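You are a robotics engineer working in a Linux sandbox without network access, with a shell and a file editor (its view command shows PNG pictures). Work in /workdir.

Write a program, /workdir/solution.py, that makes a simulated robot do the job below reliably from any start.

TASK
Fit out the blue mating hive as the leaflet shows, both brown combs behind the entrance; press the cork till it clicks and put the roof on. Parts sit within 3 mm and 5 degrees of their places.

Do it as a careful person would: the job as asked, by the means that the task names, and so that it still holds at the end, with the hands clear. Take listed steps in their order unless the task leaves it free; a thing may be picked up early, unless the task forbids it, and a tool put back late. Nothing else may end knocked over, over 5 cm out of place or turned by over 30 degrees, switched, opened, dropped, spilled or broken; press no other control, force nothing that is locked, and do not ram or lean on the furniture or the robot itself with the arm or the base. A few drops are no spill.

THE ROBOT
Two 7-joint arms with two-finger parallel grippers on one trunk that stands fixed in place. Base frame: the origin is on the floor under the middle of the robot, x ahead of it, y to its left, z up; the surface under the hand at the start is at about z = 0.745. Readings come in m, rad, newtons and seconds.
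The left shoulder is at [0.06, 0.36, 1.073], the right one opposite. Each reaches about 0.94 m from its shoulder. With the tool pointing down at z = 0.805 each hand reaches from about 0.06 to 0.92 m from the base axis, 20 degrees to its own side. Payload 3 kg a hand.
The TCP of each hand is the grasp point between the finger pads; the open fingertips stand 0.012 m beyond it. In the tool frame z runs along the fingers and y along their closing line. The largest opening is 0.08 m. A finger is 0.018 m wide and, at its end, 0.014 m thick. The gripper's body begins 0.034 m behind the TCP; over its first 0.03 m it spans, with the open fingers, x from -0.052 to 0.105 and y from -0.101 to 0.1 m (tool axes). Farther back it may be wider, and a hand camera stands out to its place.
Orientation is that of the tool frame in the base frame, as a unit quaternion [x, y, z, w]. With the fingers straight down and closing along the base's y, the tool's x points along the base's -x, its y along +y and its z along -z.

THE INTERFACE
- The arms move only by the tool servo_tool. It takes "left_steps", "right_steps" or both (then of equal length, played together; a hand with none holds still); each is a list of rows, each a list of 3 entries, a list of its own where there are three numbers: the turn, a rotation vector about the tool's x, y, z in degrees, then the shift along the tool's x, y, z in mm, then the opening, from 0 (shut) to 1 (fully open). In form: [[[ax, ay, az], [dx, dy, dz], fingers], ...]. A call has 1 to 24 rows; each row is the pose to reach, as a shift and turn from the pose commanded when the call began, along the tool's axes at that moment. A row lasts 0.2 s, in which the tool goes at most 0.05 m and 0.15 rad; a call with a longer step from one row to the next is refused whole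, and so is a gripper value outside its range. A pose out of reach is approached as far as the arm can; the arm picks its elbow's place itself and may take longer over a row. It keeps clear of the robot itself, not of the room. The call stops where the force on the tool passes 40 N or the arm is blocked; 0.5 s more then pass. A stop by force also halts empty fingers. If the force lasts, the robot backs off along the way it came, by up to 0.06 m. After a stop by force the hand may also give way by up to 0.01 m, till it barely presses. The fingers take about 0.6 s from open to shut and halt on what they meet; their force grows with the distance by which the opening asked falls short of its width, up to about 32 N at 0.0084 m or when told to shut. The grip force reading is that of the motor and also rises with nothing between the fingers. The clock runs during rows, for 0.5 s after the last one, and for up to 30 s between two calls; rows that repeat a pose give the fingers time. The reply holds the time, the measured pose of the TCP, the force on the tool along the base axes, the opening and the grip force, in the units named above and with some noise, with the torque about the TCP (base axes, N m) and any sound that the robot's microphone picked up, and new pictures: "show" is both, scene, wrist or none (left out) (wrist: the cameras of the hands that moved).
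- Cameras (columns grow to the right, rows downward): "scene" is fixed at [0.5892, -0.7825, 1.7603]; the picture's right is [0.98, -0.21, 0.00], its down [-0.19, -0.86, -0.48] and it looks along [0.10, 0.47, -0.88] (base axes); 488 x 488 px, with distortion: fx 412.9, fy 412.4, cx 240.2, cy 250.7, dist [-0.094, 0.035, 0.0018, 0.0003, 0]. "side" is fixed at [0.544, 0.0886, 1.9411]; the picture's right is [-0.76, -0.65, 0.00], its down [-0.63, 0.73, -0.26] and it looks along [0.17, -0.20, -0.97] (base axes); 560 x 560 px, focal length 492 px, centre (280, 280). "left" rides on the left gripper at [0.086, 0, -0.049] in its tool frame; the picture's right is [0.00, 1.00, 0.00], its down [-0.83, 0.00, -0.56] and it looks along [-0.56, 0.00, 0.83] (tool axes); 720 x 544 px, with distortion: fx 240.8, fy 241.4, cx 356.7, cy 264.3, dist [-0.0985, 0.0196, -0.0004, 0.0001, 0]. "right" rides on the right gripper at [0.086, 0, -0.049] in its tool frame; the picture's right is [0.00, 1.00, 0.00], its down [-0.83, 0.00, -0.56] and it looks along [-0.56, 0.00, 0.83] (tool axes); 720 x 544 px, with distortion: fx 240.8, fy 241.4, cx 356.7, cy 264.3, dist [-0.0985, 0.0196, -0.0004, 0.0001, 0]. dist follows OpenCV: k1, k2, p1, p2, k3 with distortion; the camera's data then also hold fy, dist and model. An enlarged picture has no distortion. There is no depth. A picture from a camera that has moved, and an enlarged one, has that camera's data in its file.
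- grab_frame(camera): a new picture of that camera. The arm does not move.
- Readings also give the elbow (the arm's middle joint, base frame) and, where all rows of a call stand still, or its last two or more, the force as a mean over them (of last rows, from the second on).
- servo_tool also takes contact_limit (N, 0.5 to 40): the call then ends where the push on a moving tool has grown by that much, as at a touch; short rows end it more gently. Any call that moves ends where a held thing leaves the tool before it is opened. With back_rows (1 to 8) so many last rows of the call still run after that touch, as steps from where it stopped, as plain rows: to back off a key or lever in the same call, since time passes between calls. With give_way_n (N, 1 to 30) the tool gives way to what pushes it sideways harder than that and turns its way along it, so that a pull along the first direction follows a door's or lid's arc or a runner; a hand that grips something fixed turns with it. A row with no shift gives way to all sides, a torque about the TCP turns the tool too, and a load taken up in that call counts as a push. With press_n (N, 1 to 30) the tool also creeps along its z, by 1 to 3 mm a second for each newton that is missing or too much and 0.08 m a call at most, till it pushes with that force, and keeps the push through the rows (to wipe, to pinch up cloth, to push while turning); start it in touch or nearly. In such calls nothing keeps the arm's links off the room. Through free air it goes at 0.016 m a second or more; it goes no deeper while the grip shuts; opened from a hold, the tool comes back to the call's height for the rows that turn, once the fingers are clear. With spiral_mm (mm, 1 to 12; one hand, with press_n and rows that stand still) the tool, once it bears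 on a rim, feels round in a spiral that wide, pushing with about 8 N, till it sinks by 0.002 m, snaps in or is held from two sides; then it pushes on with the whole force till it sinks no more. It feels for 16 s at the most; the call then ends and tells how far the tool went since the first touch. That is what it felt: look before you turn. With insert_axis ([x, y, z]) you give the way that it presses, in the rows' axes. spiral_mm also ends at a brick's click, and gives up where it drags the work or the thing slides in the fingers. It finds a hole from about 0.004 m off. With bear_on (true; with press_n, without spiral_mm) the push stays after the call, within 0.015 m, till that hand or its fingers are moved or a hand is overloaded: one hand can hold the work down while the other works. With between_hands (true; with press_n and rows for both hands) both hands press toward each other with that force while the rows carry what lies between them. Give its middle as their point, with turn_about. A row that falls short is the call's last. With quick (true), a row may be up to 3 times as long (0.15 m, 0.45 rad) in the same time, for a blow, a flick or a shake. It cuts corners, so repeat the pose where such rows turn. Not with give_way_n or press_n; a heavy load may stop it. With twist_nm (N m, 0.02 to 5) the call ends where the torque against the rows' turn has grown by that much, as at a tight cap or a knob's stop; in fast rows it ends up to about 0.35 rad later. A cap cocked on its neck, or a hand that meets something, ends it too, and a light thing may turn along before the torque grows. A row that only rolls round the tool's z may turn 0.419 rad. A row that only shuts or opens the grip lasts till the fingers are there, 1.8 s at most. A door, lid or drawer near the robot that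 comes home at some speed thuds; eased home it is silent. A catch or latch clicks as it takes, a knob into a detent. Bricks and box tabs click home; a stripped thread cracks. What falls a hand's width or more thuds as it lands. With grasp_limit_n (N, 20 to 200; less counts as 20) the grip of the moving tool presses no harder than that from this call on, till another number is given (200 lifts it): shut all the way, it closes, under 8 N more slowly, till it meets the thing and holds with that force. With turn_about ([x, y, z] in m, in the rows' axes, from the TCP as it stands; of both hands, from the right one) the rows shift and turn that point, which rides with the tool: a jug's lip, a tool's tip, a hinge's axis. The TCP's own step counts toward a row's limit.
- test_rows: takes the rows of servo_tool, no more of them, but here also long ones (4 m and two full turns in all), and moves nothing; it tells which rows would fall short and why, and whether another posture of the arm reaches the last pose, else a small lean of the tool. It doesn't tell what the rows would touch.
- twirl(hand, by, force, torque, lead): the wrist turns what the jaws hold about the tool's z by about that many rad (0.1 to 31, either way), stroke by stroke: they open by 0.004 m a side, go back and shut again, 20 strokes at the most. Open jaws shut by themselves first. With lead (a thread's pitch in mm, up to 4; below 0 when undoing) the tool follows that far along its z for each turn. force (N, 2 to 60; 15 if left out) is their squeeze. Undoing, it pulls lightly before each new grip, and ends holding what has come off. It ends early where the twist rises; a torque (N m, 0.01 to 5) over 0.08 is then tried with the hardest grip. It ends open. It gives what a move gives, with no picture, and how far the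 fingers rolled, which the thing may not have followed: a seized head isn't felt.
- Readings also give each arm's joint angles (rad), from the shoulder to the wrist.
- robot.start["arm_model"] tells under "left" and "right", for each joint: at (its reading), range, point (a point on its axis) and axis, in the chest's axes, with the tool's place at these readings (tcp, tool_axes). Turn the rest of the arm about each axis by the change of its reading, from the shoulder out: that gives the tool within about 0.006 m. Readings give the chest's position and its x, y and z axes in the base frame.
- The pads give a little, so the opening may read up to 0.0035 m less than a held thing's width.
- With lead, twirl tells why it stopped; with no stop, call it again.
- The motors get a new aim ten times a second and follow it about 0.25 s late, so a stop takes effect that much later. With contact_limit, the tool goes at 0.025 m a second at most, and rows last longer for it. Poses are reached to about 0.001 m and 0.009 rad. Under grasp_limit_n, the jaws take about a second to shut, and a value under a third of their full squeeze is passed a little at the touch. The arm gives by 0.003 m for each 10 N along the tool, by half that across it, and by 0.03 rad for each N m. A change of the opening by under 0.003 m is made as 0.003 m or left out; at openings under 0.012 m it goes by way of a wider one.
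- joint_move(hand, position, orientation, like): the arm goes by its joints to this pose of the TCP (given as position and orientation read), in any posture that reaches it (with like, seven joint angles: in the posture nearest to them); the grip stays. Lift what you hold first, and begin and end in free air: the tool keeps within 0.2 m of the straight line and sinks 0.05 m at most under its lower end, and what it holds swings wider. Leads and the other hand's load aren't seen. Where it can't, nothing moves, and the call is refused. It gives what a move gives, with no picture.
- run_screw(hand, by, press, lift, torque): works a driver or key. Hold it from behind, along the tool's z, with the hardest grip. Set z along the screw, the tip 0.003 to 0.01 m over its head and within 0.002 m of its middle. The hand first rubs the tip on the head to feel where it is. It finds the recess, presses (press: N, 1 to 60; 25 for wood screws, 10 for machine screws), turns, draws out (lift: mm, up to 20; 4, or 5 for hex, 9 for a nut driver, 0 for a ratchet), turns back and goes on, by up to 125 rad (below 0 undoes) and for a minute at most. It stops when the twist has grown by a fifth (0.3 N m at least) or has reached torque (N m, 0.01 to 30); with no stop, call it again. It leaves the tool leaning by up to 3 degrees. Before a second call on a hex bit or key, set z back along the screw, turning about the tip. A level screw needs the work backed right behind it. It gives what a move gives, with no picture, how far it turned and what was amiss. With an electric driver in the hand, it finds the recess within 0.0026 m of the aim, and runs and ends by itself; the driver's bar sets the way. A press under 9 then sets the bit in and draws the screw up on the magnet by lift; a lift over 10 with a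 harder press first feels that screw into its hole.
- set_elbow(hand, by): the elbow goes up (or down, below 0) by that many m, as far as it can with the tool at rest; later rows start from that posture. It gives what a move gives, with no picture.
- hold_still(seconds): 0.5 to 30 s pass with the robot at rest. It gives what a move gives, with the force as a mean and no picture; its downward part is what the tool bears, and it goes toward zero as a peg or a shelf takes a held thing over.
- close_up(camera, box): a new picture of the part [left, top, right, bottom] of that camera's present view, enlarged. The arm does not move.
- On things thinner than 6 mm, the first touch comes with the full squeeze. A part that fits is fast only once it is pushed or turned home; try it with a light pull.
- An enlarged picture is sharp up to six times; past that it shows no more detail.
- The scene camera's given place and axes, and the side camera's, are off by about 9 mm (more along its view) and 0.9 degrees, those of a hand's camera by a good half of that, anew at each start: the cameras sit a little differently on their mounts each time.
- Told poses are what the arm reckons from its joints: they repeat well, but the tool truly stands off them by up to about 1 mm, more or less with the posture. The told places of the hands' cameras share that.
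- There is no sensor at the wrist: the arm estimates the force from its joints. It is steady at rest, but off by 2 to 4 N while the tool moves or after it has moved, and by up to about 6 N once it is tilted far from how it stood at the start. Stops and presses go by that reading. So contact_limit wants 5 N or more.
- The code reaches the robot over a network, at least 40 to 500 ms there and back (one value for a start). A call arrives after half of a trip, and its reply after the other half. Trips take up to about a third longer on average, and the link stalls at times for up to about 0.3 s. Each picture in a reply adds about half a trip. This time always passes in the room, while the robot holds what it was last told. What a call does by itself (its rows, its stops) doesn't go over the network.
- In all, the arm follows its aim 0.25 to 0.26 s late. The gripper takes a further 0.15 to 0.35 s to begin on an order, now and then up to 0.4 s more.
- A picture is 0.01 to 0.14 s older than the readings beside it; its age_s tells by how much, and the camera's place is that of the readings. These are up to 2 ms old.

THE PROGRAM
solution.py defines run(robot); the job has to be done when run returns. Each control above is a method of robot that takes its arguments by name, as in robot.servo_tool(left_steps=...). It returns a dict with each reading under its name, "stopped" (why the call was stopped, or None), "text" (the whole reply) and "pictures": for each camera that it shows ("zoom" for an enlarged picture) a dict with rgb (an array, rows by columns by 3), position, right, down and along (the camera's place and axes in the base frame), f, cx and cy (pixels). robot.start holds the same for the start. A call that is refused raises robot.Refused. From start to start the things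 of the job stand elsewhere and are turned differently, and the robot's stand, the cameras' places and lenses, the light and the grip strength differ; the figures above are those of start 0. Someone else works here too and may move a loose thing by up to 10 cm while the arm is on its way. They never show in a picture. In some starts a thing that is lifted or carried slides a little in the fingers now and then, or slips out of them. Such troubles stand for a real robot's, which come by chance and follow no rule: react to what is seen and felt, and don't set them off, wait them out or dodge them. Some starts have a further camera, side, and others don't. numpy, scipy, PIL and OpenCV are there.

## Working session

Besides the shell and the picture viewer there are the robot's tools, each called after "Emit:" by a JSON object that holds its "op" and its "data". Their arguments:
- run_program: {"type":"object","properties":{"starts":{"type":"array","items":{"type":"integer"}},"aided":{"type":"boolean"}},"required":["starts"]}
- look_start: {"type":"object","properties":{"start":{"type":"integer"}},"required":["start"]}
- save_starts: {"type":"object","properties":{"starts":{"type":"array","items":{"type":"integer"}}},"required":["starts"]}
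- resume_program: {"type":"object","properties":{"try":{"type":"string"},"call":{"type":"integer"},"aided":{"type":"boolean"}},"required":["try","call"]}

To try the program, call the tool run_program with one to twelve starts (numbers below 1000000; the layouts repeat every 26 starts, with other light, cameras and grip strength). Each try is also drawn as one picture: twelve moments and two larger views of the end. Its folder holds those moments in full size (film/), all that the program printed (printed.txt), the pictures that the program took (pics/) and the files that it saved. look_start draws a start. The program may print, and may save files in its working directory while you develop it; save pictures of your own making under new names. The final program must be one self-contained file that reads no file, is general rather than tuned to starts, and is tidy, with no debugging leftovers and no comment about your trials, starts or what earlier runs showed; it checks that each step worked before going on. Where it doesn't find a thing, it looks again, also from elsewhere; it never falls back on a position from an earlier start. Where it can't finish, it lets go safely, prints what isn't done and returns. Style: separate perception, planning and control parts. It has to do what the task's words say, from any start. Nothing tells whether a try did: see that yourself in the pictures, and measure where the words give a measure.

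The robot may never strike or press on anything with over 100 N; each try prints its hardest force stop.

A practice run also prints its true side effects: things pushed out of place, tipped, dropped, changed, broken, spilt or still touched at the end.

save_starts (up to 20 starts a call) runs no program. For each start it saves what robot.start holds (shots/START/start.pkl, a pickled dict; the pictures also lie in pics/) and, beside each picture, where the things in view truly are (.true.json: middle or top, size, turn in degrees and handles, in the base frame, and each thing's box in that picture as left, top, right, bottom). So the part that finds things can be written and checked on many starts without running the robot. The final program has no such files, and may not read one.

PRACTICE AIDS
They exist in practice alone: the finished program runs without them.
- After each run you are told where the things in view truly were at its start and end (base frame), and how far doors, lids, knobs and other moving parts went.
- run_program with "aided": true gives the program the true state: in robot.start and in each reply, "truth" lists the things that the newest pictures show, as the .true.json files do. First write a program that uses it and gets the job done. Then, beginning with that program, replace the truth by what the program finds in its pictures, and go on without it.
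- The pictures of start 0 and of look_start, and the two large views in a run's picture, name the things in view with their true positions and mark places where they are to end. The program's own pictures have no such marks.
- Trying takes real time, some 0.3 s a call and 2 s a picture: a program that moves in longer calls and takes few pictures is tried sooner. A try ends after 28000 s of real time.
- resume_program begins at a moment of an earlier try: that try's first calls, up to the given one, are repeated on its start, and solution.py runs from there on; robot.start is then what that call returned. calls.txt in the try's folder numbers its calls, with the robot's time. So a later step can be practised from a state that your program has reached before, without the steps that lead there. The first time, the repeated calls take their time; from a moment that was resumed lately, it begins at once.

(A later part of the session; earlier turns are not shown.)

```bash
cd /workdir; cat src/d_finding* src/e_world*
```

```text
# ======================================================================================
# Perception, part 2: guessing where a thing is, and picking the guess that fits
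# ======================================================================================

WORK_AREA = np.array([[0.42, -0.9], [1.1, 0.55]])
DIRECTIONS = 12


def set_down(solid, at, level):
    return moved(at, EZ * (level - apply(at, solid.points)[:, 2].min()))


@functools.lru_cache(maxsize=None)
def level_edges(solid, up):
    """For a solid lying with this direction up: its pose, points on the rims of its top faces, their directions."""
    lying = set_down(solid, pose(align(up, EZ)), 0)
    normals = solid.edge_normals @ lying[:3, :3].T
    rims = (normals[..., 2].max(1) > 0.999) & (normals[..., 2].min(1) < 0.99)
    ends, outward = apply(lying, solid.points[solid.edge_ends[rims]]), unit(normals[rims].sum(1) * (1, 1, 0))
    lengths = np.linalg.norm(ends[:, 1] - ends[:, 0], axis=1)
    along = (np.arange(140) + 0.5) / 140 * lengths.sum()
    edge = np.searchsorted(np.cumsum(lengths), along)
    share = (np.cumsum(lengths)[edge] - along) / lengths[edge]
    points, outward = ends[edge, 0] + share[:, None] * (ends[edge, 1] - ends[edge, 0]), outward[edge]
    beside = points + 0.3 * MM * np.array([EZ - outward, outward + 0.03 * EZ])
    bare = (solid.gaps(apply(inverse(lying), beside), MM) > 0).all(0)
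    return lying, points[bare], np.arctan2(outward[bare, 0], -outward[bare, 1])


def edge_evidence(view, hidden, level, corner, shape, step):
    """A plan of the edges in a view, one layer for each direction, as if they all lay at this level."""
    pixels, tangents, plainness = view.edges
    points = view.on_level(pixels, level)
    way = view.on_level(pixels + tangents, level) - points
    layers = np.arctan2(way[:, 1], way[:, 0]) / np.pi * DIRECTIONS
    cells = np.rint((points[:, :2] - corner) / step).astype(int)
    inside = np.all((cells >= 0) & (cells < shape), axis=1) & ~hidden[tuple(pixels.astype(int).T[::-1])]
    evidence = np.zeros((DIRECTIONS, *shape), np.float32)
    for rounded in (np.floor, np.ceil):
        index = (rounded(layers[inside]).astype(int) % DIRECTIONS, *cells[inside].T)
        np.maximum.at(evidence, index, plainness[inside])
    wide = np.array([cv2.blur(cv2.dilate(layer, np.ones((3, 3))), (3, 3)) for layer in evidence])
    return wide - 0.8 * np.array([cv2.blur(layer, (11, 11)) for layer in wide])


def scan(kind, up, view, others, base, count):
    """Poses on a level base at which the rims of the thing's top faces lie on edges of the picture."""
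    lying, points, angles = level_edges(kind.solid, tuple(up))
    radius = np.linalg.norm(points[:, :2], axis=1).max()
    step = float(np.clip(radius / 22, 1.5 * MM, 4 * MM))
    seen = view.on_level(np.array(list(itertools.product(*zip((0, 0), view.size)))), base)[:, :2]
    low, high = np.clip(seen.min(0), *WORK_AREA), np.clip(seen.max(0), *WORK_AREA)
    rim, shape = int(radius / step) + 2, ((high - low) / step).astype(int) + 1
    levels = np.round(points[:, 2] / step) * step
    hidden = view.covered(others, lambda _, corners: corners[:, 2].max() > base + levels.max())
    evidence = {level: edge_evidence(view, hidden, base + level, low - rim * step, shape + 2 * rim, step)
                for level in set(levels)}
    spins = kind.spins if abs(up[2]) > 0.9 else 1
    yaws = np.arange(0, 2 * np.pi / spins, 1.5 * step / radius) if spins < ROUND else [0.0]
    scores = np.zeros((len(yaws), *shape), np.float32)
    for score, yaw in zip(scores, yaws):
        cells = np.rint(points @ rot(EZ, yaw).T / step).astype(int) + rim
        layers = np.rint((angles + yaw) / np.pi * DIRECTIONS).astype(int) % DIRECTIONS
        for (x, y, _), layer, level in zip(cells, layers, levels):
            score += evidence[level][layer, x:x + shape[0], y:y + shape[1]]
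    peaks = np.argwhere(scores == ndimage.maximum_filter(scores, 7, mode=("wrap", "nearest", "nearest")))
    peaks = peaks[np.argsort(-scores[tuple(peaks.T)])[:count]]
    return [upright(*(low + step * np.array([x, y])), base, yaws[k]) @ lying for k, x, y in peaks]


@dataclass
class Blob:
    """A patch of a thing's colour in a view."""
    view: View
    rim: np.ndarray

    def spot(self, height=TABLE + 30 * MM):
        return self.view.on_level((self.rim.min(0) + self.rim.max(0)) / 2, height)

    def tangent_planes(self):
        """Planes through the camera that touch the patch all round: outward normals and offsets."""
        angles = np.arange(16) * np.pi / 8
        ways = np.column_stack([np.cos(angles), np.sin(angles)])
        extents = ((self.rim - self.view.centre) @ ways.T).max(0) + 0.5
        normals = unit(np.column_stack([ways, -extents / self.view.focal])) @ self.view.camera[:3, :3].T
        return normals, normals @ self.view.camera[:3, 3]


@functools.lru_cache(maxsize=None)
def coloured_points(kind):
    return np.vstack([piece.points for piece in kind.solid.pieces if piece.material == kind.colour])


def blobs(kind, view, others, strictness):
    """The patches of the thing's colour that are about its size and aren't known things."""
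    explained = view.covered(others, lambda piece, _: piece.material == kind.colour)
    mask = ((likeness(kind.colour, view.smooth) > strictness) & ~explained).astype(np.uint8)
    for operation, size in ((cv2.MORPH_CLOSE, 3), (cv2.MORPH_OPEN, 5)):
        mask = cv2.morphologyEx(mask, operation, np.ones((size, size)))
    across = 2 * np.linalg.norm(coloured_points(kind) - coloured_points(kind).mean(0), axis=1).max()
    found = []
    for contour in cv2.findContours(mask, cv2.RETR_EXTERNAL, cv2.CHAIN_APPROX_SIMPLE)[0]:
        blob = Blob(view, contour[:, 0] + 0.5)
        spot = blob.spot()
        size = np.sqrt(cv2.contourArea(contour)) * view.pixel_size(spot) / across
        if 0.2 < size < 1.4 and np.all((spot[:2] > WORK_AREA[0]) & (spot[:2] < WORK_AREA[1])):
            found.append((abs(np.log(size / 0.6)), blob))
    return [blob for _, blob in sorted(found, key=lambda pair: pair[0])]


@functools.lru_cache(maxsize=None)
def orientations(spins):
    """Rotations about 20 degrees apart that cover all the ways in which a thing can lie."""
    ups = [rot(EZ, azimuth) @ rot(EY, polar) @ EZ for polar in np.arange(9) * np.pi / 8
           for azimuth in np.arange(0, 2 * np.pi / spins - 1e-6, np.pi / 2 / max(round(4 * np.sin(polar)), 1e-6))]
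    return np.array([rot(EZ, yaw) @ align(up, EZ) for up in ups for yaw in np.arange(18) * np.pi / 9])


def poses_from_blobs(kind, patches, count):
    """Poses at which the thing's coloured part fills the same patch in all these views."""
    normals, offsets = (np.concatenate(part) for part in zip(*(patch.tangent_planes() for patch in patches)))
    turns = orientations(kind.spins)
    room = offsets - (coloured_points(kind) @ turns.transpose(0, 2, 1) @ normals.T).max(1)
    lowest = (turns[:, 2] @ kind.solid.points.T).min(1)
    normals, room = np.vstack([normals, EZ]), np.column_stack([room, TABLE + BOARD / 2 - lowest])
    weights, scale = np.ones_like(room), 0.04 * kind.solid.radius + 0.5 * MM
    for _ in range(4):
        weights[:, -1] = 0.1
        weighted = normals.T * weights[:, None]
        places = np.linalg.solve(weighted @ normals, weighted @ room[..., None])[..., 0]
        beyond = (places @ normals.T - room) / scale
        weights = 1 / (1 + np.where(beyond > 0, beyond, beyond / 2) ** 2)
    costs = np.log1p(beyond ** 2).sum(1) + np.maximum(TABLE - places[:, 2] - lowest, 0) / (2 * MM)
    return [pose(turns[k], places[k]) for k in np.argsort(costs)[:count]]


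def colour_guesses(kind, views, others):
    """A list of guesses for each patch of the thing's colour."""
    for strictness in (0.85, 0.5) if kind.colour else ():
        found = [blobs(kind, view, others, strictness) for view in views]
        for blob in interleaved(found)[:3]:
            def gap(other):
                return min(norm(blob.spot(z) - other.spot(z)) for z in TABLE + np.arange(0, 0.13, 0.01))
            nearest = [min(in_view, key=gap) for in_view in found if in_view]
            yield poses_from_blobs(kind, [other for other in nearest if gap(other) < kind.solid.radius], 10)


def edge_guesses(kind, views, others):
    """A list of guesses for each view and each way in which the thing may lie flat."""
    base, count = (TABLE, 10) if kind.on_table else (TABLE + BOARD, 5 if kind.lid else 3)
    for view, up in itertools.product(views, kind.flats):
        turns = (0, np.pi) if kind.spins == 1 else (0,)
        yield [found @ pose(rot(up, turn)) for found in scan(kind, up, view, others, base, count) for turn in turns]


def interleaved(lists):
    return [item for rank in itertools.zip_longest(*lists) for item in rank if item is not None]


def offset_of(name, at, goal):
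    """How far a thing stands off a pose: the way of its middle, and the angle."""
    kind = KINDS[name]
    way = norm(apply(at, kind.solid.centre) - apply(goal, kind.solid.centre))
    if kind.spins == ROUND:
        return way, tilt_of(inverse(at) @ goal)
    return way, min(angle_between(at, twin) for twin in twins_of(name, goal))


def alike(name, first, second, way=5 * MM, angle=12 * DEG):
    return all(np.less(offset_of(name, first, second), (way, angle)))


def clearance(body, others):
    """The least gap between a body and the table or these others; below zero where it sinks into them."""
    points = apply(body.pose, body.solid.skin(body.solid.radius / 8))
    gaps = [other.solid.gaps(apply(inverse(other.pose), points), 30 * MM).min() for other in others
            if other.name != body.name]
    return min([points[:, 2].min() - TABLE, *gaps])


def best_fit(name, guesses, views, others, leeway, resting=False):
    """Of these guesses, the one that fits the views best (and, if so asked, rests on something), or None."""
    def merit(estimate):
        gap = clearance(estimate.body, others) if resting else 0
        unrest = max(max(-gap, gap - BOARD * KINDS[name].lid) - 2.5 * MM, 0)
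        return estimate.found_worth * estimate.support ** 3 * np.exp(-unrest / (4 * MM))

    taken = [other.pose for other in others if other.solid is KINDS[name].solid and other.name != name]
    estimates = [Estimate(body_of(name, guess), leeway) for guess in guesses]
    widest = float(np.clip(KINDS[name].solid.radius / MM / 8, 4, 12))
    for most, reaches, count in ((30, (widest, 0.6 * widest, 2), 80), (6, (0.6 * widest, 3, 1.5, 0.8), 150),
                                 (2, (3, 1.5, 0.8, 0.6), 300)):
        chosen = []
        for estimate in estimates:
            if len(chosen) < most and not any(alike(name, estimate.body.pose, e.body.pose) for e in chosen):
                chosen.append(estimate)
        for estimate in chosen:
            fit([estimate], views, others, reaches, count=count)
        free = [e for e in chosen if not any(alike(name, e.body.pose, other, 12 * MM, 0.5) for other in taken)]
        estimates = sorted(free, key=merit, reverse=True)
    return estimates[0] if estimates else None


def tumbled(name, at):
    """The poses that a boxy thing could be mistaken for: quarter turns about its middle."""
    solid = KINDS[name].solid
    size = solid.high - solid.low
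    return [at @ pose(turn, solid.centre) @ shift(*-solid.centre) for turn in Rotation.create_group("O").as_matrix()
            if np.abs(np.abs(turn) @ size - size).max() < 13 * MM]


def recognise(name, views, others, hints=()):
    """The best fit of a thing anywhere in these views, or None."""
    kind = KINDS[name]
    leeway = doubt(20, 0.2, 0.1, 10) if kind.on_table else doubt(20, 10, 15, 15)
    guesses = interleaved([hints, *edge_guesses(kind, views, others), *colour_guesses(kind, views, others)])
    best = best_fit(name, guesses, views, others, leeway, resting=not kind.on_table)
    if best and kind.colour:
        best = best_fit(name, [best.body.pose, *tumbled(name, best.body.pose)], views, others, leeway, resting=True)
    return best
# ======================================================================================
# Perception, part 3: keeping track of the things
# ======================================================================================

CLEAR_LEVEL = TABLE + 0.135     # nothing loose on the table comes near this height
FAIR_SUPPORT, GOOD_SUPPORT = 0.38, 0.62


class World:
    """What is known to stand on the table."""

    def __init__(self):
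        self.bodies = {}
        self.bases = {}         # for each part that sits in another: that one
        self.unsure = set()     # things that may no longer be where they were seen

    def __getitem__(self, name):
        return self.bodies[name]

    def riders(self, name):
        return [part for rider, base in self.bases.items() if base == name for part in (rider, *self.riders(rider))]

    def root(self, name):
        return self.root(self.bases[name]) if name in self.bases else name

    def without(self, *names):
        return [body for name, body in self.bodies.items() if name not in names]

    def put(self, name, at):
        """Note a thing's pose; what sits in it goes along."""
        if name in self.bodies:
            change = at @ inverse(self[name].pose)
            for rider in self.riders(name):
                self.bodies[rider] = body_of(rider, change @ self[rider].pose)
        self.bodies[name] = body_of(name, at)

    def take(self, name):
        self.bases.pop(name, None)
        return self.bodies.pop(name)

    def goal(self, where):
        return self[where.base].pose @ where.seat if where.base else where.seat

    def stands(self, name):
        return STANDS.get(KINDS[name], []) if "frame board" in self.bodies else []

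    @property
    def ceiling(self):
        """The height above which the way is free."""
        return max([CLEAR_LEVEL, *(body.corners[:, 2].max() + 15 * MM for body in self.bodies.values())])


def leeway_of(name):
    """How far a thing may stand off the pose noted for it, in a close look."""
    return doubt(4, 1, 0.3, 3) if KINDS[name].on_table else doubt(4, 2, 3, 4)


def locate(world, name, views):
    """Look for a thing in its stands, then anywhere in the views; notes it and gives its support."""
    others, stands = world.without(name, *world.riders(name)), [world.goal(stand) for stand in world.stands(name)]
    best = best_fit(name, stands, views, others, doubt(3, 1.5, 3, 3))
    if not best or best.support < GOOD_SUPPORT:
        found = recognise(name, views, others, [world[name].pose] if name in world.bodies else [])
        if not best or best.support < FAIR_SUPPORT or (found and found.support > best.support + 0.1 and not alike(
                name, found.body.pose, best.body.pose, 10 * MM, 30 * DEG)):
            best = found
    if not best or best.support < KINDS[name].least_support:
        return 0.0
    world.put(name, best.body.pose)
    world.bases.pop(name, None)
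    if any(alike(name, best.body.pose, stand, 8 * MM) for stand in stands):
        world.bases[name] = "frame board"
    return best.support


def follow(world, name, views):
    """Whether a thing still stands where it was noted; if so, its pose is made more exact."""
    others = world.without(name)
    near = Estimate(world[name], leeway_of(name))
    fit([near], views, others, (6, 4, 2, 1, 0.6, 0.5))
    if near.support < GOOD_SUPPORT and world.root(name) in (name, "frame board"):
        far = recognise(name, views, world.without(name, *world.riders(name)))
        if far and far.support > near.support + 0.1 and not alike(name, far.body.pose, near.body.pose, 8 * MM):
            world.put(name, far.body.pose)
            return False
    if near.support >= FAIR_SUPPORT:
        world.put(name, near.body.pose)
    return near.support >= FAIR_SUPPORT


def fit_load(load, tool, view, others):
    """The pose of the part in the fingers, where it may have slid or swung about their closing line."""
    leeway = np.array([2 * MM, 0.6 * MM, 2 * MM, 1 * DEG, 3 * DEG, 1 * DEG])
    in_hand, estimates = inverse(tool) @ load.pose, []
    for swing, slide in itertools.product((0, -8, 8, -18, 18, -30, 30), (0, 5)):
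        guess = moved(tool @ pose(rot(EY, swing * DEG)) @ in_hand, -EZ * slide * MM)
        estimates.append(Estimate(load.at(guess), leeway, tool[:3, :3]))
        fit(estimates[-1:], [view], others, (3, 2, 1, 0.6, 0.4))
        if estimates[0].support > GOOD_SUPPORT:
            break
    best = max(estimates, key=lambda estimate: estimate.found_worth * estimate.support)
    return best if best.support > estimates[0].support + 0.12 else estimates[0]


def fit_seated(world, name, where, views):
    """The pose of a part that was let go at a place: in its seat, unless it is plainly higher up or aslant."""
    seat, middle, others = world.goal(where), KINDS[name].solid.centre, world.without(name)
    seated = Estimate(body_of(name, seat), doubt(2, 0.1, 0.1, 2))
    fit([seated], views, others, (3, 2, 1, 0.6, 0.5))
    guesses = [moved(seat, EZ * height) for height in (0, 6 * MM, 13 * MM, where.entry)]
    guesses += [moved(seat, EZ * 6 * MM) @ pose(rot(axis, angle * DEG), middle) @ shift(*-middle)
                for axis in (EX, EY) for angle in (-14, 14)]
    caught = best_fit(name, guesses, views, others, doubt(4, 4, 6, 6))
    return caught if caught and caught.support > seated.support + 0.1 else seated
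```

```bash
cd /workdir; cat src/f_kin* src/g1* src/g3*
```

```text
# ======================================================================================
# Planning, part 1: what the arms can reach, and paths for the tool
# ======================================================================================

DOWN = np.diag([-1.0, 1, -1])
MOST_TWIST = 150 * DEG


def wrap(angle):
    return (angle + np.pi) % (2 * np.pi) - np.pi


def tool_pose(position, heading, direction=-EZ):
    """The tool pointing in a direction; at heading 0 and straight down, its camera looks ahead."""
    return pose(align(-EZ, direction) @ rot(EZ, heading) @ DOWN, position)


def heading_of(tools):
    return np.arctan2(-tools[..., 1, 0] - tools[..., 0, 1], tools[..., 1, 1] - tools[..., 0, 0])


def lean_of(tools):
    return np.arccos(np.clip(-tools[..., 2, 2], -1, 1))


def capped(vectors, longest):
    return vectors * np.minimum(1, longest / np.maximum(np.linalg.norm(vectors, axis=-1, keepdims=True), 1e-9))


class Chain:
    """The joints of one arm."""

    def __init__(self, start, side):
        model, chest = start["arm_model"][side], pose(np.array(start["chest axes"]).T, start["chest position"])
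        self.points, self.axes = apply(chest, model["point"]), unit(np.array(model["axis"]) @ chest[:3, :3].T)
        self.tool = chest @ pose(Rotation.from_matrix(np.array(model["tool_axes"]).T).as_matrix(), model["tcp"])
        self.at, limits = np.array(model["at"]), np.array(model["range"])
        self.low, self.high = limits[:, 0] + 0.1, limits[:, 1] - 0.1
        self.shoulder = self.points[0]
        self.middle_twist = (heading_of(self.tool) - self.bearing(self.tool[:3, 3])
                             + np.sign(self.axes[6, 2]) * (limits[6].mean() - self.at[6]))

    def bearing(self, points):
        return np.arctan2(points[..., 1] - self.shoulder[1], points[..., 0] - self.shoulder[0])

    def span(self, points):
        return np.linalg.norm((points - self.shoulder)[..., :2], axis=-1)

    def twist(self, tools):
        """How far the wrist's last joint stands off the middle of its range."""
        return wrap(heading_of(tools) - self.bearing(tools[..., :3, 3]) - self.middle_twist)

    def strain(self, tools):
        """A cost for tool poses that grows toward the ends of the arm's range, and is infinite well past them."""
        twist, stretch = np.abs(self.twist(tools)), self.span(tools[..., :3, 3] - 0.2 * tools[..., :3, 2])
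        cost = (lean_of(tools) / (38 * DEG)) ** 2 + (twist / (130 * DEG)) ** 4 + 2 * ramp(stretch, 0.73, 0.8)
        return np.where((twist < MOST_TWIST) & (stretch < 0.8), cost, np.inf)

    def forward(self, joints):
        """The tool's axes and place, and each joint's axis and point, for many postures."""
        turn, offset, axes, points = np.tile(np.eye(3), (len(joints), 1, 1)), np.zeros((len(joints), 3)), [], []
        for axis, point, change in zip(self.axes, self.points, (joints - self.at).T):
            axes.append(turn @ axis)
            points.append(turn @ point + offset)
            turn = turn @ Rotation.from_rotvec(change[:, None] * axis).as_matrix()
            offset = points[-1] - turn @ point
        return turn @ self.tool[:3, :3], turn @ self.tool[:3, 3] + offset, np.stack(axes, 1), np.stack(points, 1)

    def reaches(self, tools, spare=6 * MM):
        """Which of these tool poses the arm can take, with some reach to spare."""
        goals = tools[:, :3, 3] + spare * unit(tools[:, :3, 3] - 0.2 * tools[:, :3, 2] - self.shoulder)
        joints = np.tile(self.at, (len(tools), 1))
        joints[:, 0] += np.sign(self.axes[0, 2]) * (self.bearing(goals) - self.bearing(self.tool[:3, 3]))
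        joints[:, 6] += np.sign(self.axes[6, 2]) * (self.twist(tools) - self.twist(self.tool))
        willing = np.array([1, 1, 0.4, 1, 1, 1, 1])
        for _ in range(30):
            turn, place, axes, points = self.forward(np.clip(joints, self.low, self.high, out=joints))
            miss = goals - place
            slant = Rotation.from_matrix(tools[:, :3, :3] @ turn.transpose(0, 2, 1)).as_rotvec()
            jacobian = np.concatenate([np.cross(axes, place[:, None] - points), 0.3 * axes], axis=2) * willing[:, None]
            error = np.hstack([capped(miss, 0.06), 0.3 * capped(slant, 0.2)])
            pull = np.linalg.solve(jacobian.transpose(0, 2, 1) @ jacobian + 3e-4 * np.eye(6), error[..., None])
            joints += capped((jacobian @ pull)[..., 0] * willing, 0.5)
        close = (np.linalg.norm(miss, axis=1) < 1 * MM) & (np.linalg.norm(slant, axis=1) < 0.4 * DEG)
        return close & (np.abs(self.twist(tools)) < MOST_TWIST)

    def sweep(self, start, end, pivot=np.zeros(3)):
        """A way between two tool poses that turns within the wrist's range, the pivot going straight."""
        ends = np.array([start, end])
        first, last = self.twist(ends) + self.bearing(ends[:, :3, 3]) + self.middle_twist

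        def at(share):
            direction = (1 - share) * start[:3, 2] + share * end[:3, 2]
            result = tool_pose((1 - share) * apply(start, pivot) + share * apply(end, pivot),
                               first + share * (last - first), direction)
            return result @ shift(*-pivot)
        return at


def eased(way):
    """Rows along a way (a function from 0..1 to poses) that start and end gently."""
    samples = [way(share) for share in np.linspace(0, 1, 13)]
    strides = 12 * max(max(distance(a, b) / 0.046, angle_between(a, b) / 0.14) for a, b in zip(samples, samples[1:]))
    for count in itertools.count(1):
        speeds = np.minimum(np.minimum(np.arange(1, count + 1), np.arange(count, 0, -1)) / 3, 1)
        if speeds.sum() >= strides:
            return [way(share) for share in np.cumsum(speeds) / speeds.sum()]


def line(start, end):
    return eased(functools.partial(between, start, end))


def creep(start, end, stride):
    """Rows at an even pace."""
    count = int(np.ceil(max(distance(start, end) / stride, angle_between(start, end) / (1.5 * DEG), 1)))
    return [between(start, end, k / count) for k in range(1, count + 1)]
# ======================================================================================
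# Planning, part 2: room to move and places to look from
# ======================================================================================


class Relief:
    """The height of what stands on the table, on a millimetre grid."""
    CORNER, SIZE = np.array([0.3, -1.0]), np.array([900, 1800])

    def __init__(self, bodies):
        self.maps = {0: np.full(self.SIZE, TABLE, np.float32)}
        for body in bodies:
            for piece in body.solid.pieces:
                self.add(piece, body.pose)

    def cells(self, points):
        return np.clip(np.rint((points[..., :2] - self.CORNER) / MM).astype(int), 0, self.SIZE - 1)

    def add(self, piece, at):
        cells = self.cells(apply(at, piece.points))
        window = tuple(slice(low, high + 1) for low, high in zip(cells.min(0), cells.max(0)))
        grid = np.stack(np.mgrid[window], axis=-1) * MM + self.CORNER
        normals = piece.normals @ at[:3, :3].T
        under = normals[:, 2] < -1e-6
        levels = ((piece.offsets + normals @ at[:3, 3] - grid @ normals[:, :2].T)
                  / np.where(under, normals[:, 2], np.maximum(normals[:, 2], 1e-6)))
        top, bottom = levels[..., ~under].min(2), levels[..., under].max(2)
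        self.maps[0][window] = np.maximum(self.maps[0][window], np.where(top >= bottom, top, 0))

    def under(self, points, margin_mm=0):
        """The greatest height within a margin of each point."""
        if margin_mm not in self.maps:
            shape = cv2.MORPH_ELLIPSE if margin_mm < 10 else cv2.MORPH_RECT
            self.maps[margin_mm] = cv2.dilate(self.maps[0], cv2.getStructuringElement(shape, (2 * margin_mm + 1,) * 2))
        cells = self.cells(points)
        return self.maps[margin_mm][cells[..., 0], cells[..., 1]]

    def rise(self, frames, points, margin_mm):
        """How far each frame has to go up for its points to be clear."""
        placed = apply_all(frames, points)
        return (self.under(placed, margin_mm) - placed[..., 2]).max(1)

    def gripper_rise(self, tools, opening, margin_mm):
        fingers = self.rise(tools, finger_solid(round(opening / MM)).skin(3 * MM), margin_mm)
        return np.maximum(fingers, self.rise(tools, PALM.skin(11 * MM), margin_mm + 4) + 1 * MM) + margin_mm * MM / 2

    def hides(self, eyes, target):
        """From which of these points the target can't be seen."""
        sight = target + np.linspace(0.06, 1, 40)[:, None, None] * (eyes - target)
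        return (self.under(sight) > sight[..., 2]).any(0)

    def free_spots(self, bodies, radius):
        """Level, empty places between these bodies (so surely on the table), the roomiest first."""
        heights = self.maps[0]
        inside = np.zeros(heights.shape, np.uint8)
        corners = self.cells(np.vstack([body.corners for body in bodies]))[:, ::-1]
        cv2.fillConvexPoly(inside, cv2.convexHull(corners.astype(np.int32)), 1)
        level = (heights < TABLE + BOARD + 2 * MM) & (cv2.morphologyEx(heights, cv2.MORPH_GRADIENT, np.ones((3, 3))) < MM)
        room = cv2.distanceTransform(inside * level, cv2.DIST_L2, 5)
        while room.max() * MM > radius:
            cell = np.unravel_index(room.argmax(), room.shape)
            yield np.r_[self.CORNER + np.array(cell) * MM, heights[cell]]
            cv2.circle(room, (int(cell[1]), int(cell[0])), 90, 0, -1)


def safe_level(arm, tools, ceiling):
    """The height that the TCP has to keep for the gripper, turned like these, and its load to pass over everything."""
    points = [PALM.points, finger_solid(round(max(arm.width, arm.opening) / MM)).points]
    if arm.held:
        points.append(arm.held.corners)
    tools = np.array(tools)
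    return ceiling + float((tools[:, 2, 3] - apply_all(tools, np.vstack(points))[..., 2].min(1)).max())


def at_least(tool, level):
    return moved(tool, EZ * max(level - tool[2, 3], 0))


def viewpoint(arm, target, heading, height, ceiling, relief=None):
    """A tool pose in reach from which the camera sees the target, as nearly as may be from that side and height."""
    tools, costs = [], []
    for turn, ahead, aside, scale in itertools.product(np.arange(-180, 180, 20) * DEG, (0.4, 0.15, 0.7),
                                                       (0, -0.45, 0.45, -0.9, 0.9), (1, 1.4, 1.9)):
        eye = target + rot(EZ, heading + turn) @ np.array([-ahead, aside, 1]) * height * scale
        tools.append(tool_pose(eye, heading + turn) @ shift(*-CAMERA_ON_TOOL[:3, 3]))
        costs.append(abs(turn) * 1.5 + abs(ahead - 0.4) * 2 + abs(aside) * 1.5 + (scale - 1) * 2)
    tools, costs = np.array(tools), np.array(costs)
    tools[:, 2, 3] = np.maximum(tools[:, 2, 3], safe_level(arm, tools[:1], ceiling))
    if relief:
        costs += 3 * relief.hides(apply_all(tools, CAMERA_ON_TOOL[None, :3, 3])[:, 0], target)
    if arm.held:
        eye = CAMERA_ON_TOOL[:3, 3]
        sights = np.einsum("nij,ni->nj", tools[:, :3, :3], target - tools[:, :3, 3]) - eye
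        costs += 5 * (cast(eye, unit(sights), [arm.held])[3] >= 0)
    costs[~np.isfinite(arm.chain.strain(tools)) | (tools[:, 0, 3] < 0.4)] = np.inf
    ranked = np.argsort(costs)[:min(np.isfinite(costs).sum(), 60)]
    return next(iter(tools[ranked[arm.chain.reaches(tools[ranked])]]), None) if len(ranked) else None


def parking_pose(arm):
    return tool_pose(arm.chain.shoulder + (0.33, np.copysign(0.2, arm.chain.shoulder[1]), 0), 0)
# ======================================================================================
# Planning, part 4: pressing on things and dragging them
# ======================================================================================

FINGERTIP = 12 * MM


def fingertip_poses(arm, relief, point):
    """Tool poses that set the shut fingertips on a point, and their costs."""
    outward = rot(EZ, arm.chain.bearing(point)) @ EX
    tools = np.array([tool_pose(point, heading * DEG, np.sin(lean * DEG) * outward - np.cos(lean * DEG) * EZ)
                      for lean in (0, 10, 20, 30, 40) for heading in range(0, 360, 15)])
    tips = apply_all(tools, finger_solid(0).points)
    lowest = tips[..., 2] < tips[..., 2].min(1, keepdims=True) + 0.5 * MM
    tools[:, :3, 3] += point - (tips * lowest[..., None]).sum(1) / lowest.sum(1, keepdims=True)
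    high = tools.copy()
    high[:, 2, 3] = CLEAR_LEVEL + 0.05
    able = arm.chain.reaches(tools) & arm.chain.reaches(high) & (relief.gripper_rise(tools, 0, 1) < 3 * MM)
    return tools, np.where(able, arm.chain.strain(tools), np.inf)


def fingertip_pose(arms, relief, *points):
    """The arm and the tool pose that best set the shut fingertips on one of these points."""
    options = [(costs.min(), arm, tools[costs.argmin()]) for arm in arms for point in points
               for tools, costs in [fingertip_poses(arm, relief, point)]]
    cost, arm, tool = min(options, key=lambda option: option[0])
    if not np.isfinite(cost):
        raise Setback("no hand can get at it")
    return arm, tool


def plan_drag(world, arms, name):
    """Where to press on a thing's top, and the way to draw it so that it comes into easy reach."""
    body, relief = world[name], Relief(world.without())
    arm = min(arms, key=lambda arm: arm.chain.span(body.middle))
    inward = -rot(EZ, arm.chain.bearing(body.middle)) @ EX
    points = body.middle + np.arange(0, body.solid.radius, 4 * MM)[:, None] * inward
    points[:, 2] = relief.under(points)
    on_top = points[body.solid.gaps(apply(inverse(body.pose), points), 5 * MM) < 1 * MM]
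    point = on_top[max(len(on_top) - 6, 0)]
    arm, tool = fingertip_pose([arm], relief, point)
    return arm, tool, inward * max(arm.chain.span(body.middle) - 0.775, 25 * MM)
```

```bash
cd /workdir; cat src/g2* src/h_*
```

```text
# ======================================================================================
# Planning, part 3: grasps, and which one takes a part to its place
# ======================================================================================

MOST_LEAN = 56 * DEG
CARRY_LEVEL = CLEAR_LEVEL + 0.08
STANDOFF = 30 * MM      # the last stretch to a grasp runs along the fingers
REGRASP_COST = 6.0


@dataclass(eq=False)
class Grasp:
    hold: np.ndarray        # the tool's pose in the thing's frame
    width: float
    opening: float
    cost: float = 0.0


def swept_points(width, opening):
    """Points in the space that the gripper passes through on its way in and while it shuts."""
    lanes = Solid(box((-9.3, 9.3), (side * (width / 2 + 1), side * (opening / 2 + 15.3)), (-50, 11.8), "robot")
                  for side in (-1, 1))
    return np.vstack([lanes.skin(3.5 * MM), finger_solid(round(opening)).skin(6 * MM), PALM.skin(12 * MM)])


@functools.lru_cache(maxsize=None)
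def grasps_of(kind):
    """All ways to take the thing at its sites, from every side and at three depths, that it leaves room for."""
    grasps = []
    for site in kind.sites:
        across, opening, tried = np.roll(site.closing, 1), max(site.width + site.play, 13), []
        for angle, flip, (depth, cost) in itertools.product(np.arange(0, 360, site.step) * DEG, (1, -1),
                                                            ((8, 0.7), (5, 0.3), (1, 0.0))):
            closing, approach = flip * site.closing, rot(site.closing, angle) @ across
            hold = pose(np.column_stack([np.cross(closing, approach), closing, approach]),
                        (site.point - depth * approach) * MM)
            tried.append(Grasp(hold, site.width * MM, opening * MM, site.cost + cost))
        swept = apply_all(np.array([grasp.hold for grasp in tried]), swept_points(site.width, opening))
        grasps += itertools.compress(tried, kind.solid.gaps(swept, 1 * MM).min(1) > 0.4 * MM)
    return grasps


class Berth:
    """How the gripper fits round a thing at one pose, for each twin of that pose (rows) and each grasp (columns).

    It may let go up to drop above the pose, and from just above there its camera should see the target.
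    """

    def __init__(self, name, at, grasps, relief, drop, target):
        self.twins = twins_of(name, at)
        self.tools = self.twins[:, None] @ np.array([grasp.hold for grasp in grasps])
        self.cost, self.rise = np.full(self.tools.shape[:2], np.inf), np.zeros(self.tools.shape[:2])
        openings = np.array([grasp.opening for grasp in grasps])
        for opening in np.unique(openings):
            chosen = (lean_of(self.tools) < MOST_LEAN) & (openings == opening)
            self.rise[chosen] = np.maximum(relief.gripper_rise(self.tools[chosen], opening, 1), 0)
            chosen &= self.rise <= drop
            self.tools[chosen, 2, 3] += self.rise[chosen]
            low = self.tools[chosen]
            barred = np.maximum(*(relief.gripper_rise(low @ shift(z=-back), opening, 1)
                                  for back in (STANDOFF / 2, STANDOFF))) > 0
            tight = relief.gripper_rise(low, opening, 3) > 0
            eyes = apply_all(low, CAMERA_ON_TOOL[None, :3, 3])[:, 0] + EZ * max(target[2] - at[2, 3], 0.02)
            self.cost[chosen] = np.where(barred, np.inf, 1.2 * tight + 2.5 * relief.hides(eyes, target))
        self.cost += self.rise / (8 * MM) + [grasp.cost / 2 for grasp in grasps]

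    def rating(self, chain):
        cost = self.cost + chain.strain(self.tools)
        chosen = np.isfinite(cost)
        if chosen.any():
            low, high = self.tools[chosen], self.tools[chosen]
            high[:, 2, 3] = CARRY_LEVEL
            cost[chosen] += np.where(chain.reaches(np.concatenate([low, high])).reshape(2, -1).all(0), 0, np.inf)
        best = cost.argmin(0)
        return Rating(cost.min(0), self.twins[best])


@dataclass
class Rating:
    """For one arm and each grasp of a thing at a pose: what it costs, and the twin of that pose to use."""
    cost: np.ndarray
    twin: np.ndarray


@dataclass
class Leg:
    """One carry of a part: by which arm and grasp, from which pose and to which place."""
    cost: float
    arm: object
    grasp: Grasp
    start: np.ndarray
    where: Place


class Planner:
    """Finds how to bring one part to its place: in one carry, or by putting it down for a new grip."""

    def __init__(self, world, arms, name, final):
        self.world, self.arms, self.name, self.final = world, arms, name, final
        self.kind, self.relief = KINDS[name], Relief(world.without(name, *world.riders(name)))
        self.grasps = grasps_of(self.kind)

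    def taking(self, at):
        body = body_of(self.name, at)
        return Berth(self.name, at, self.grasps, self.relief, 0, np.r_[body.middle[:2], body.corners[:, 2].max()])

    def putting(self, where, grasps):
        goal = self.world.goal(where)
        bottom = goal[:3, 3] if where.base else body_of(self.name, goal).middle
        return Berth(self.name, goal, grasps, self.relief, where.drop, bottom + EZ * (where.entry + 6 * MM))

    def endings(self):
        berth = self.putting(self.final, self.grasps)
        return {arm: berth.rating(arm.chain).cost for arm in self.arms}

    def onward(self, at):
        """The cost of bringing the part from this pose to its place in one carry."""
        berth = self.taking(at)
        return min((berth.rating(arm.chain).cost + self.endings[arm]).min() for arm in self.arms)

    def stopovers(self, lying):
        """Places to put the part down: its empty stands, and free spots with the part turned every way."""
        world, solid = self.world, self.kind.solid
        taken = [body.middle for body in world.without(self.name)]
        for stand in world.stands(self.name):
            if min(norm(body_of(self.name, world.goal(stand)).middle - middle) for middle in taken) > 20 * MM:
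                yield stand
        turns = [align(up, EZ) for up in self.kind.rests] + ([] if lying is None else [lying[:3, :3]])
        spots = self.relief.free_spots(world.without(self.name), solid.radius + 8 * MM)
        for spot, turn, yaw in itertools.product(itertools.islice(spots, 3), turns, np.arange(6) * 60 * DEG):
            at = pose(rot(EZ, yaw) @ turn, spot) @ shift(*-solid.centre)
            yield Place(None, set_down(solid, at, spot[2]))

    def best_leg(self, grasps, holds, lying=None):
        """The best first carry, given for each arm a Rating of how it can come to hold the part by these grasps."""
        def leg_to(where):
            berth, legs = self.putting(where, grasps), []
            base = self.world[where.base].pose if where.base else np.eye(4)
            for arm, hold in holds.items():
                putting = berth.rating(arm.chain)
                k = int((hold.cost + putting.cost).argmin())
                legs.append(Leg(hold.cost[k] + putting.cost[k], arm, grasps[k], hold.twin[k],
                                replace(where, seat=inverse(base) @ putting.twin[k])))
            return min(legs, key=lambda leg: leg.cost)

        best = leg_to(self.final)
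        for where in self.stopovers(lying) if best.cost > REGRASP_COST + 5 else ():
            leg = leg_to(where)
            if leg.cost + REGRASP_COST < best.cost:
                leg.cost += REGRASP_COST + self.onward(self.world.goal(where))
                best = min(best, leg, key=lambda leg: leg.cost)
        return best if np.isfinite(best.cost) else None

    def from_table(self, failed):
        """Grasps that are like one that failed cost more."""
        at = self.world[self.name].pose
        berth = self.taking(at)
        berth.cost += [sum(1.5 * (angle_between(grasp.hold, other.hold) < 20 * DEG) + (grasp is other)
                           for other in failed) for grasp in self.grasps]
        holds = {arm: berth.rating(arm.chain) for arm in self.arms}
        able = np.isfinite([hold.cost for hold in holds.values()]).any(0)
        if not able.any():
            return None
        holds = {arm: Rating(hold.cost[able], hold.twin[able]) for arm, hold in holds.items()}
        lying = at if self.kind.spins >= ROUND and np.sin(tilt_of(at)) > 0.8 else None
        return self.best_leg(list(itertools.compress(self.grasps, able)), holds, lying)

    def from_hand(self, arm):
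        grasp = replace(arm.grasp, hold=inverse(arm.held.pose))
        return self.best_leg([grasp], {arm: Rating(np.zeros(1), arm.load.pose[None])})
# ======================================================================================
# Control, part 1: one arm with its gripper and camera
# ======================================================================================

WIDEST = 80 * MM
MOST_ROWS = 24
CAMERA_ON_TOOL = pose(np.array([[0, 1, 0], [-0.8275, 0, -0.5614], [-0.5614, 0, 0.8275]]).T, (0.08635, 0, -0.0484))


class Setback(Exception):
    """A step went wrong in a way that another try may mend."""


class Arm:
    def __init__(self, robot, side):
        self.robot, self.side = robot, side
        self.chain = Chain(robot.start, side)
        self.lens = robot.start["pictures"][side]
        self.mount = Mount((4 * MM, 4 * MM, 8 * MM), 0.6 * DEG)
        self.read(robot.start)
        self.aim, self.opening = self.tool, WIDEST
        self.held = None        # a Body in the tool's frame
        self.grasp = None

    def read(self, reply):
        turn = Rotation.from_quat(reply[self.side + "_orientation"]).as_matrix()
        self.tool = pose(turn, reply[self.side + "_position"])
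        self.width = reply[self.side + "_width"]
        self.force = np.array(reply[self.side + "_ft_force"])
        self.reply = reply

    @property
    def gripper(self):
        return Body("gripper", gripper_solid(self.width), self.tool)

    @property
    def load(self):
        return self.held.at(self.tool @ self.held.pose) if self.held else None

    @property
    def holding(self):
        """Whether the jaws stand as far apart as the thing between them is wide."""
        return self.held is not None and abs(self.width - self.grasp.width) < min(4 * MM, 0.75 * self.grasp.width)

    def play(self, poses, **options):
        """Lead the tool through these poses; tells whether it was stopped on the way."""
        for first in range(0, len(poses), MOST_ROWS):
            part, back = poses[first:first + MOST_ROWS], inverse(self.aim)
            rows = [[(rotvec(back @ step) / DEG).tolist(), ((back @ step)[:3, 3] / MM).tolist(),
                     float(self.opening / WIDEST)] for step in part]
            try:
                self.read(self.robot.servo_tool(**{self.side + "_steps": rows}, **options))
            except self.robot.Refused as refusal:
                raise Setback(f"the {self.side} arm refused a move: {refusal}") from refusal
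            short = distance(self.tool, part[-1]) > 8 * MM or angle_between(self.tool, part[-1]) > 4 * DEG
            if self.reply["stopped"] or short:
                self.aim = self.tool
                return True
            self.aim = part[-1]
        return False

    def move(self, poses):
        """A move through free air."""
        if self.play(poses):
            raise Setback(f"the {self.side} arm did not get there: {self.reply['stopped'] or 'out of reach'}")

    def feel(self, poses, limit=8):
        """A slow move that ends at a touch; tells whether there was one."""
        return self.play(poses, contact_limit=limit)

    def set_fingers(self, opening, **options):
        self.opening = float(np.clip(opening, 0, WIDEST))
        self.play([self.aim], **options)

    def aim_for(self, tool):
        """The pose to ask for, near the present one, so that the tool comes to rest at this one."""
        return tool @ inverse(self.tool) @ self.aim

    def look(self, points=None, margin=12 * MM):
        """An enlarged picture around these points, or of all that lies above the fingers."""
        size = np.array(self.lens["rgb"].shape[1::-1])
        low, high = size * (0.16, 0), size * (0.84, 0.68)
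        if points is not None:
            local = apply(inverse(self.tool @ CAMERA_ON_TOOL @ self.mount.correction), points)
            flat = capped(local[:, :2] / np.maximum(local[:, 2:], 0.01), 1.6)
            radius = (flat ** 2).sum(1, keepdims=True)
            bend = self.lens.get("dist", (0, 0))
            pixels = self.lens["f"] * flat * (1 + bend[0] * radius + bend[1] * radius ** 2)
            pixels += (self.lens["cx"], self.lens["cy"])
            rim = self.lens["f"] * margin / max(np.median(local[:, 2]), 0.05)
            low, high = np.clip(pixels.min(0) - rim, 0, size), np.clip(pixels.max(0) + rim, 0, size)
        half = np.maximum((high - low) / 2, size / 12)
        middle = np.clip((low + high) / 2, half, size - half)
        corners = [int(value) for value in (*(middle - half), *(middle + half))]
        view = View(self.robot.close_up(camera=self.side, box=corners)["pictures"]["zoom"], self.mount)
        self.tool = view.told @ inverse(CAMERA_ON_TOOL)
        view.robot_parts = [self.gripper]
        return view
```

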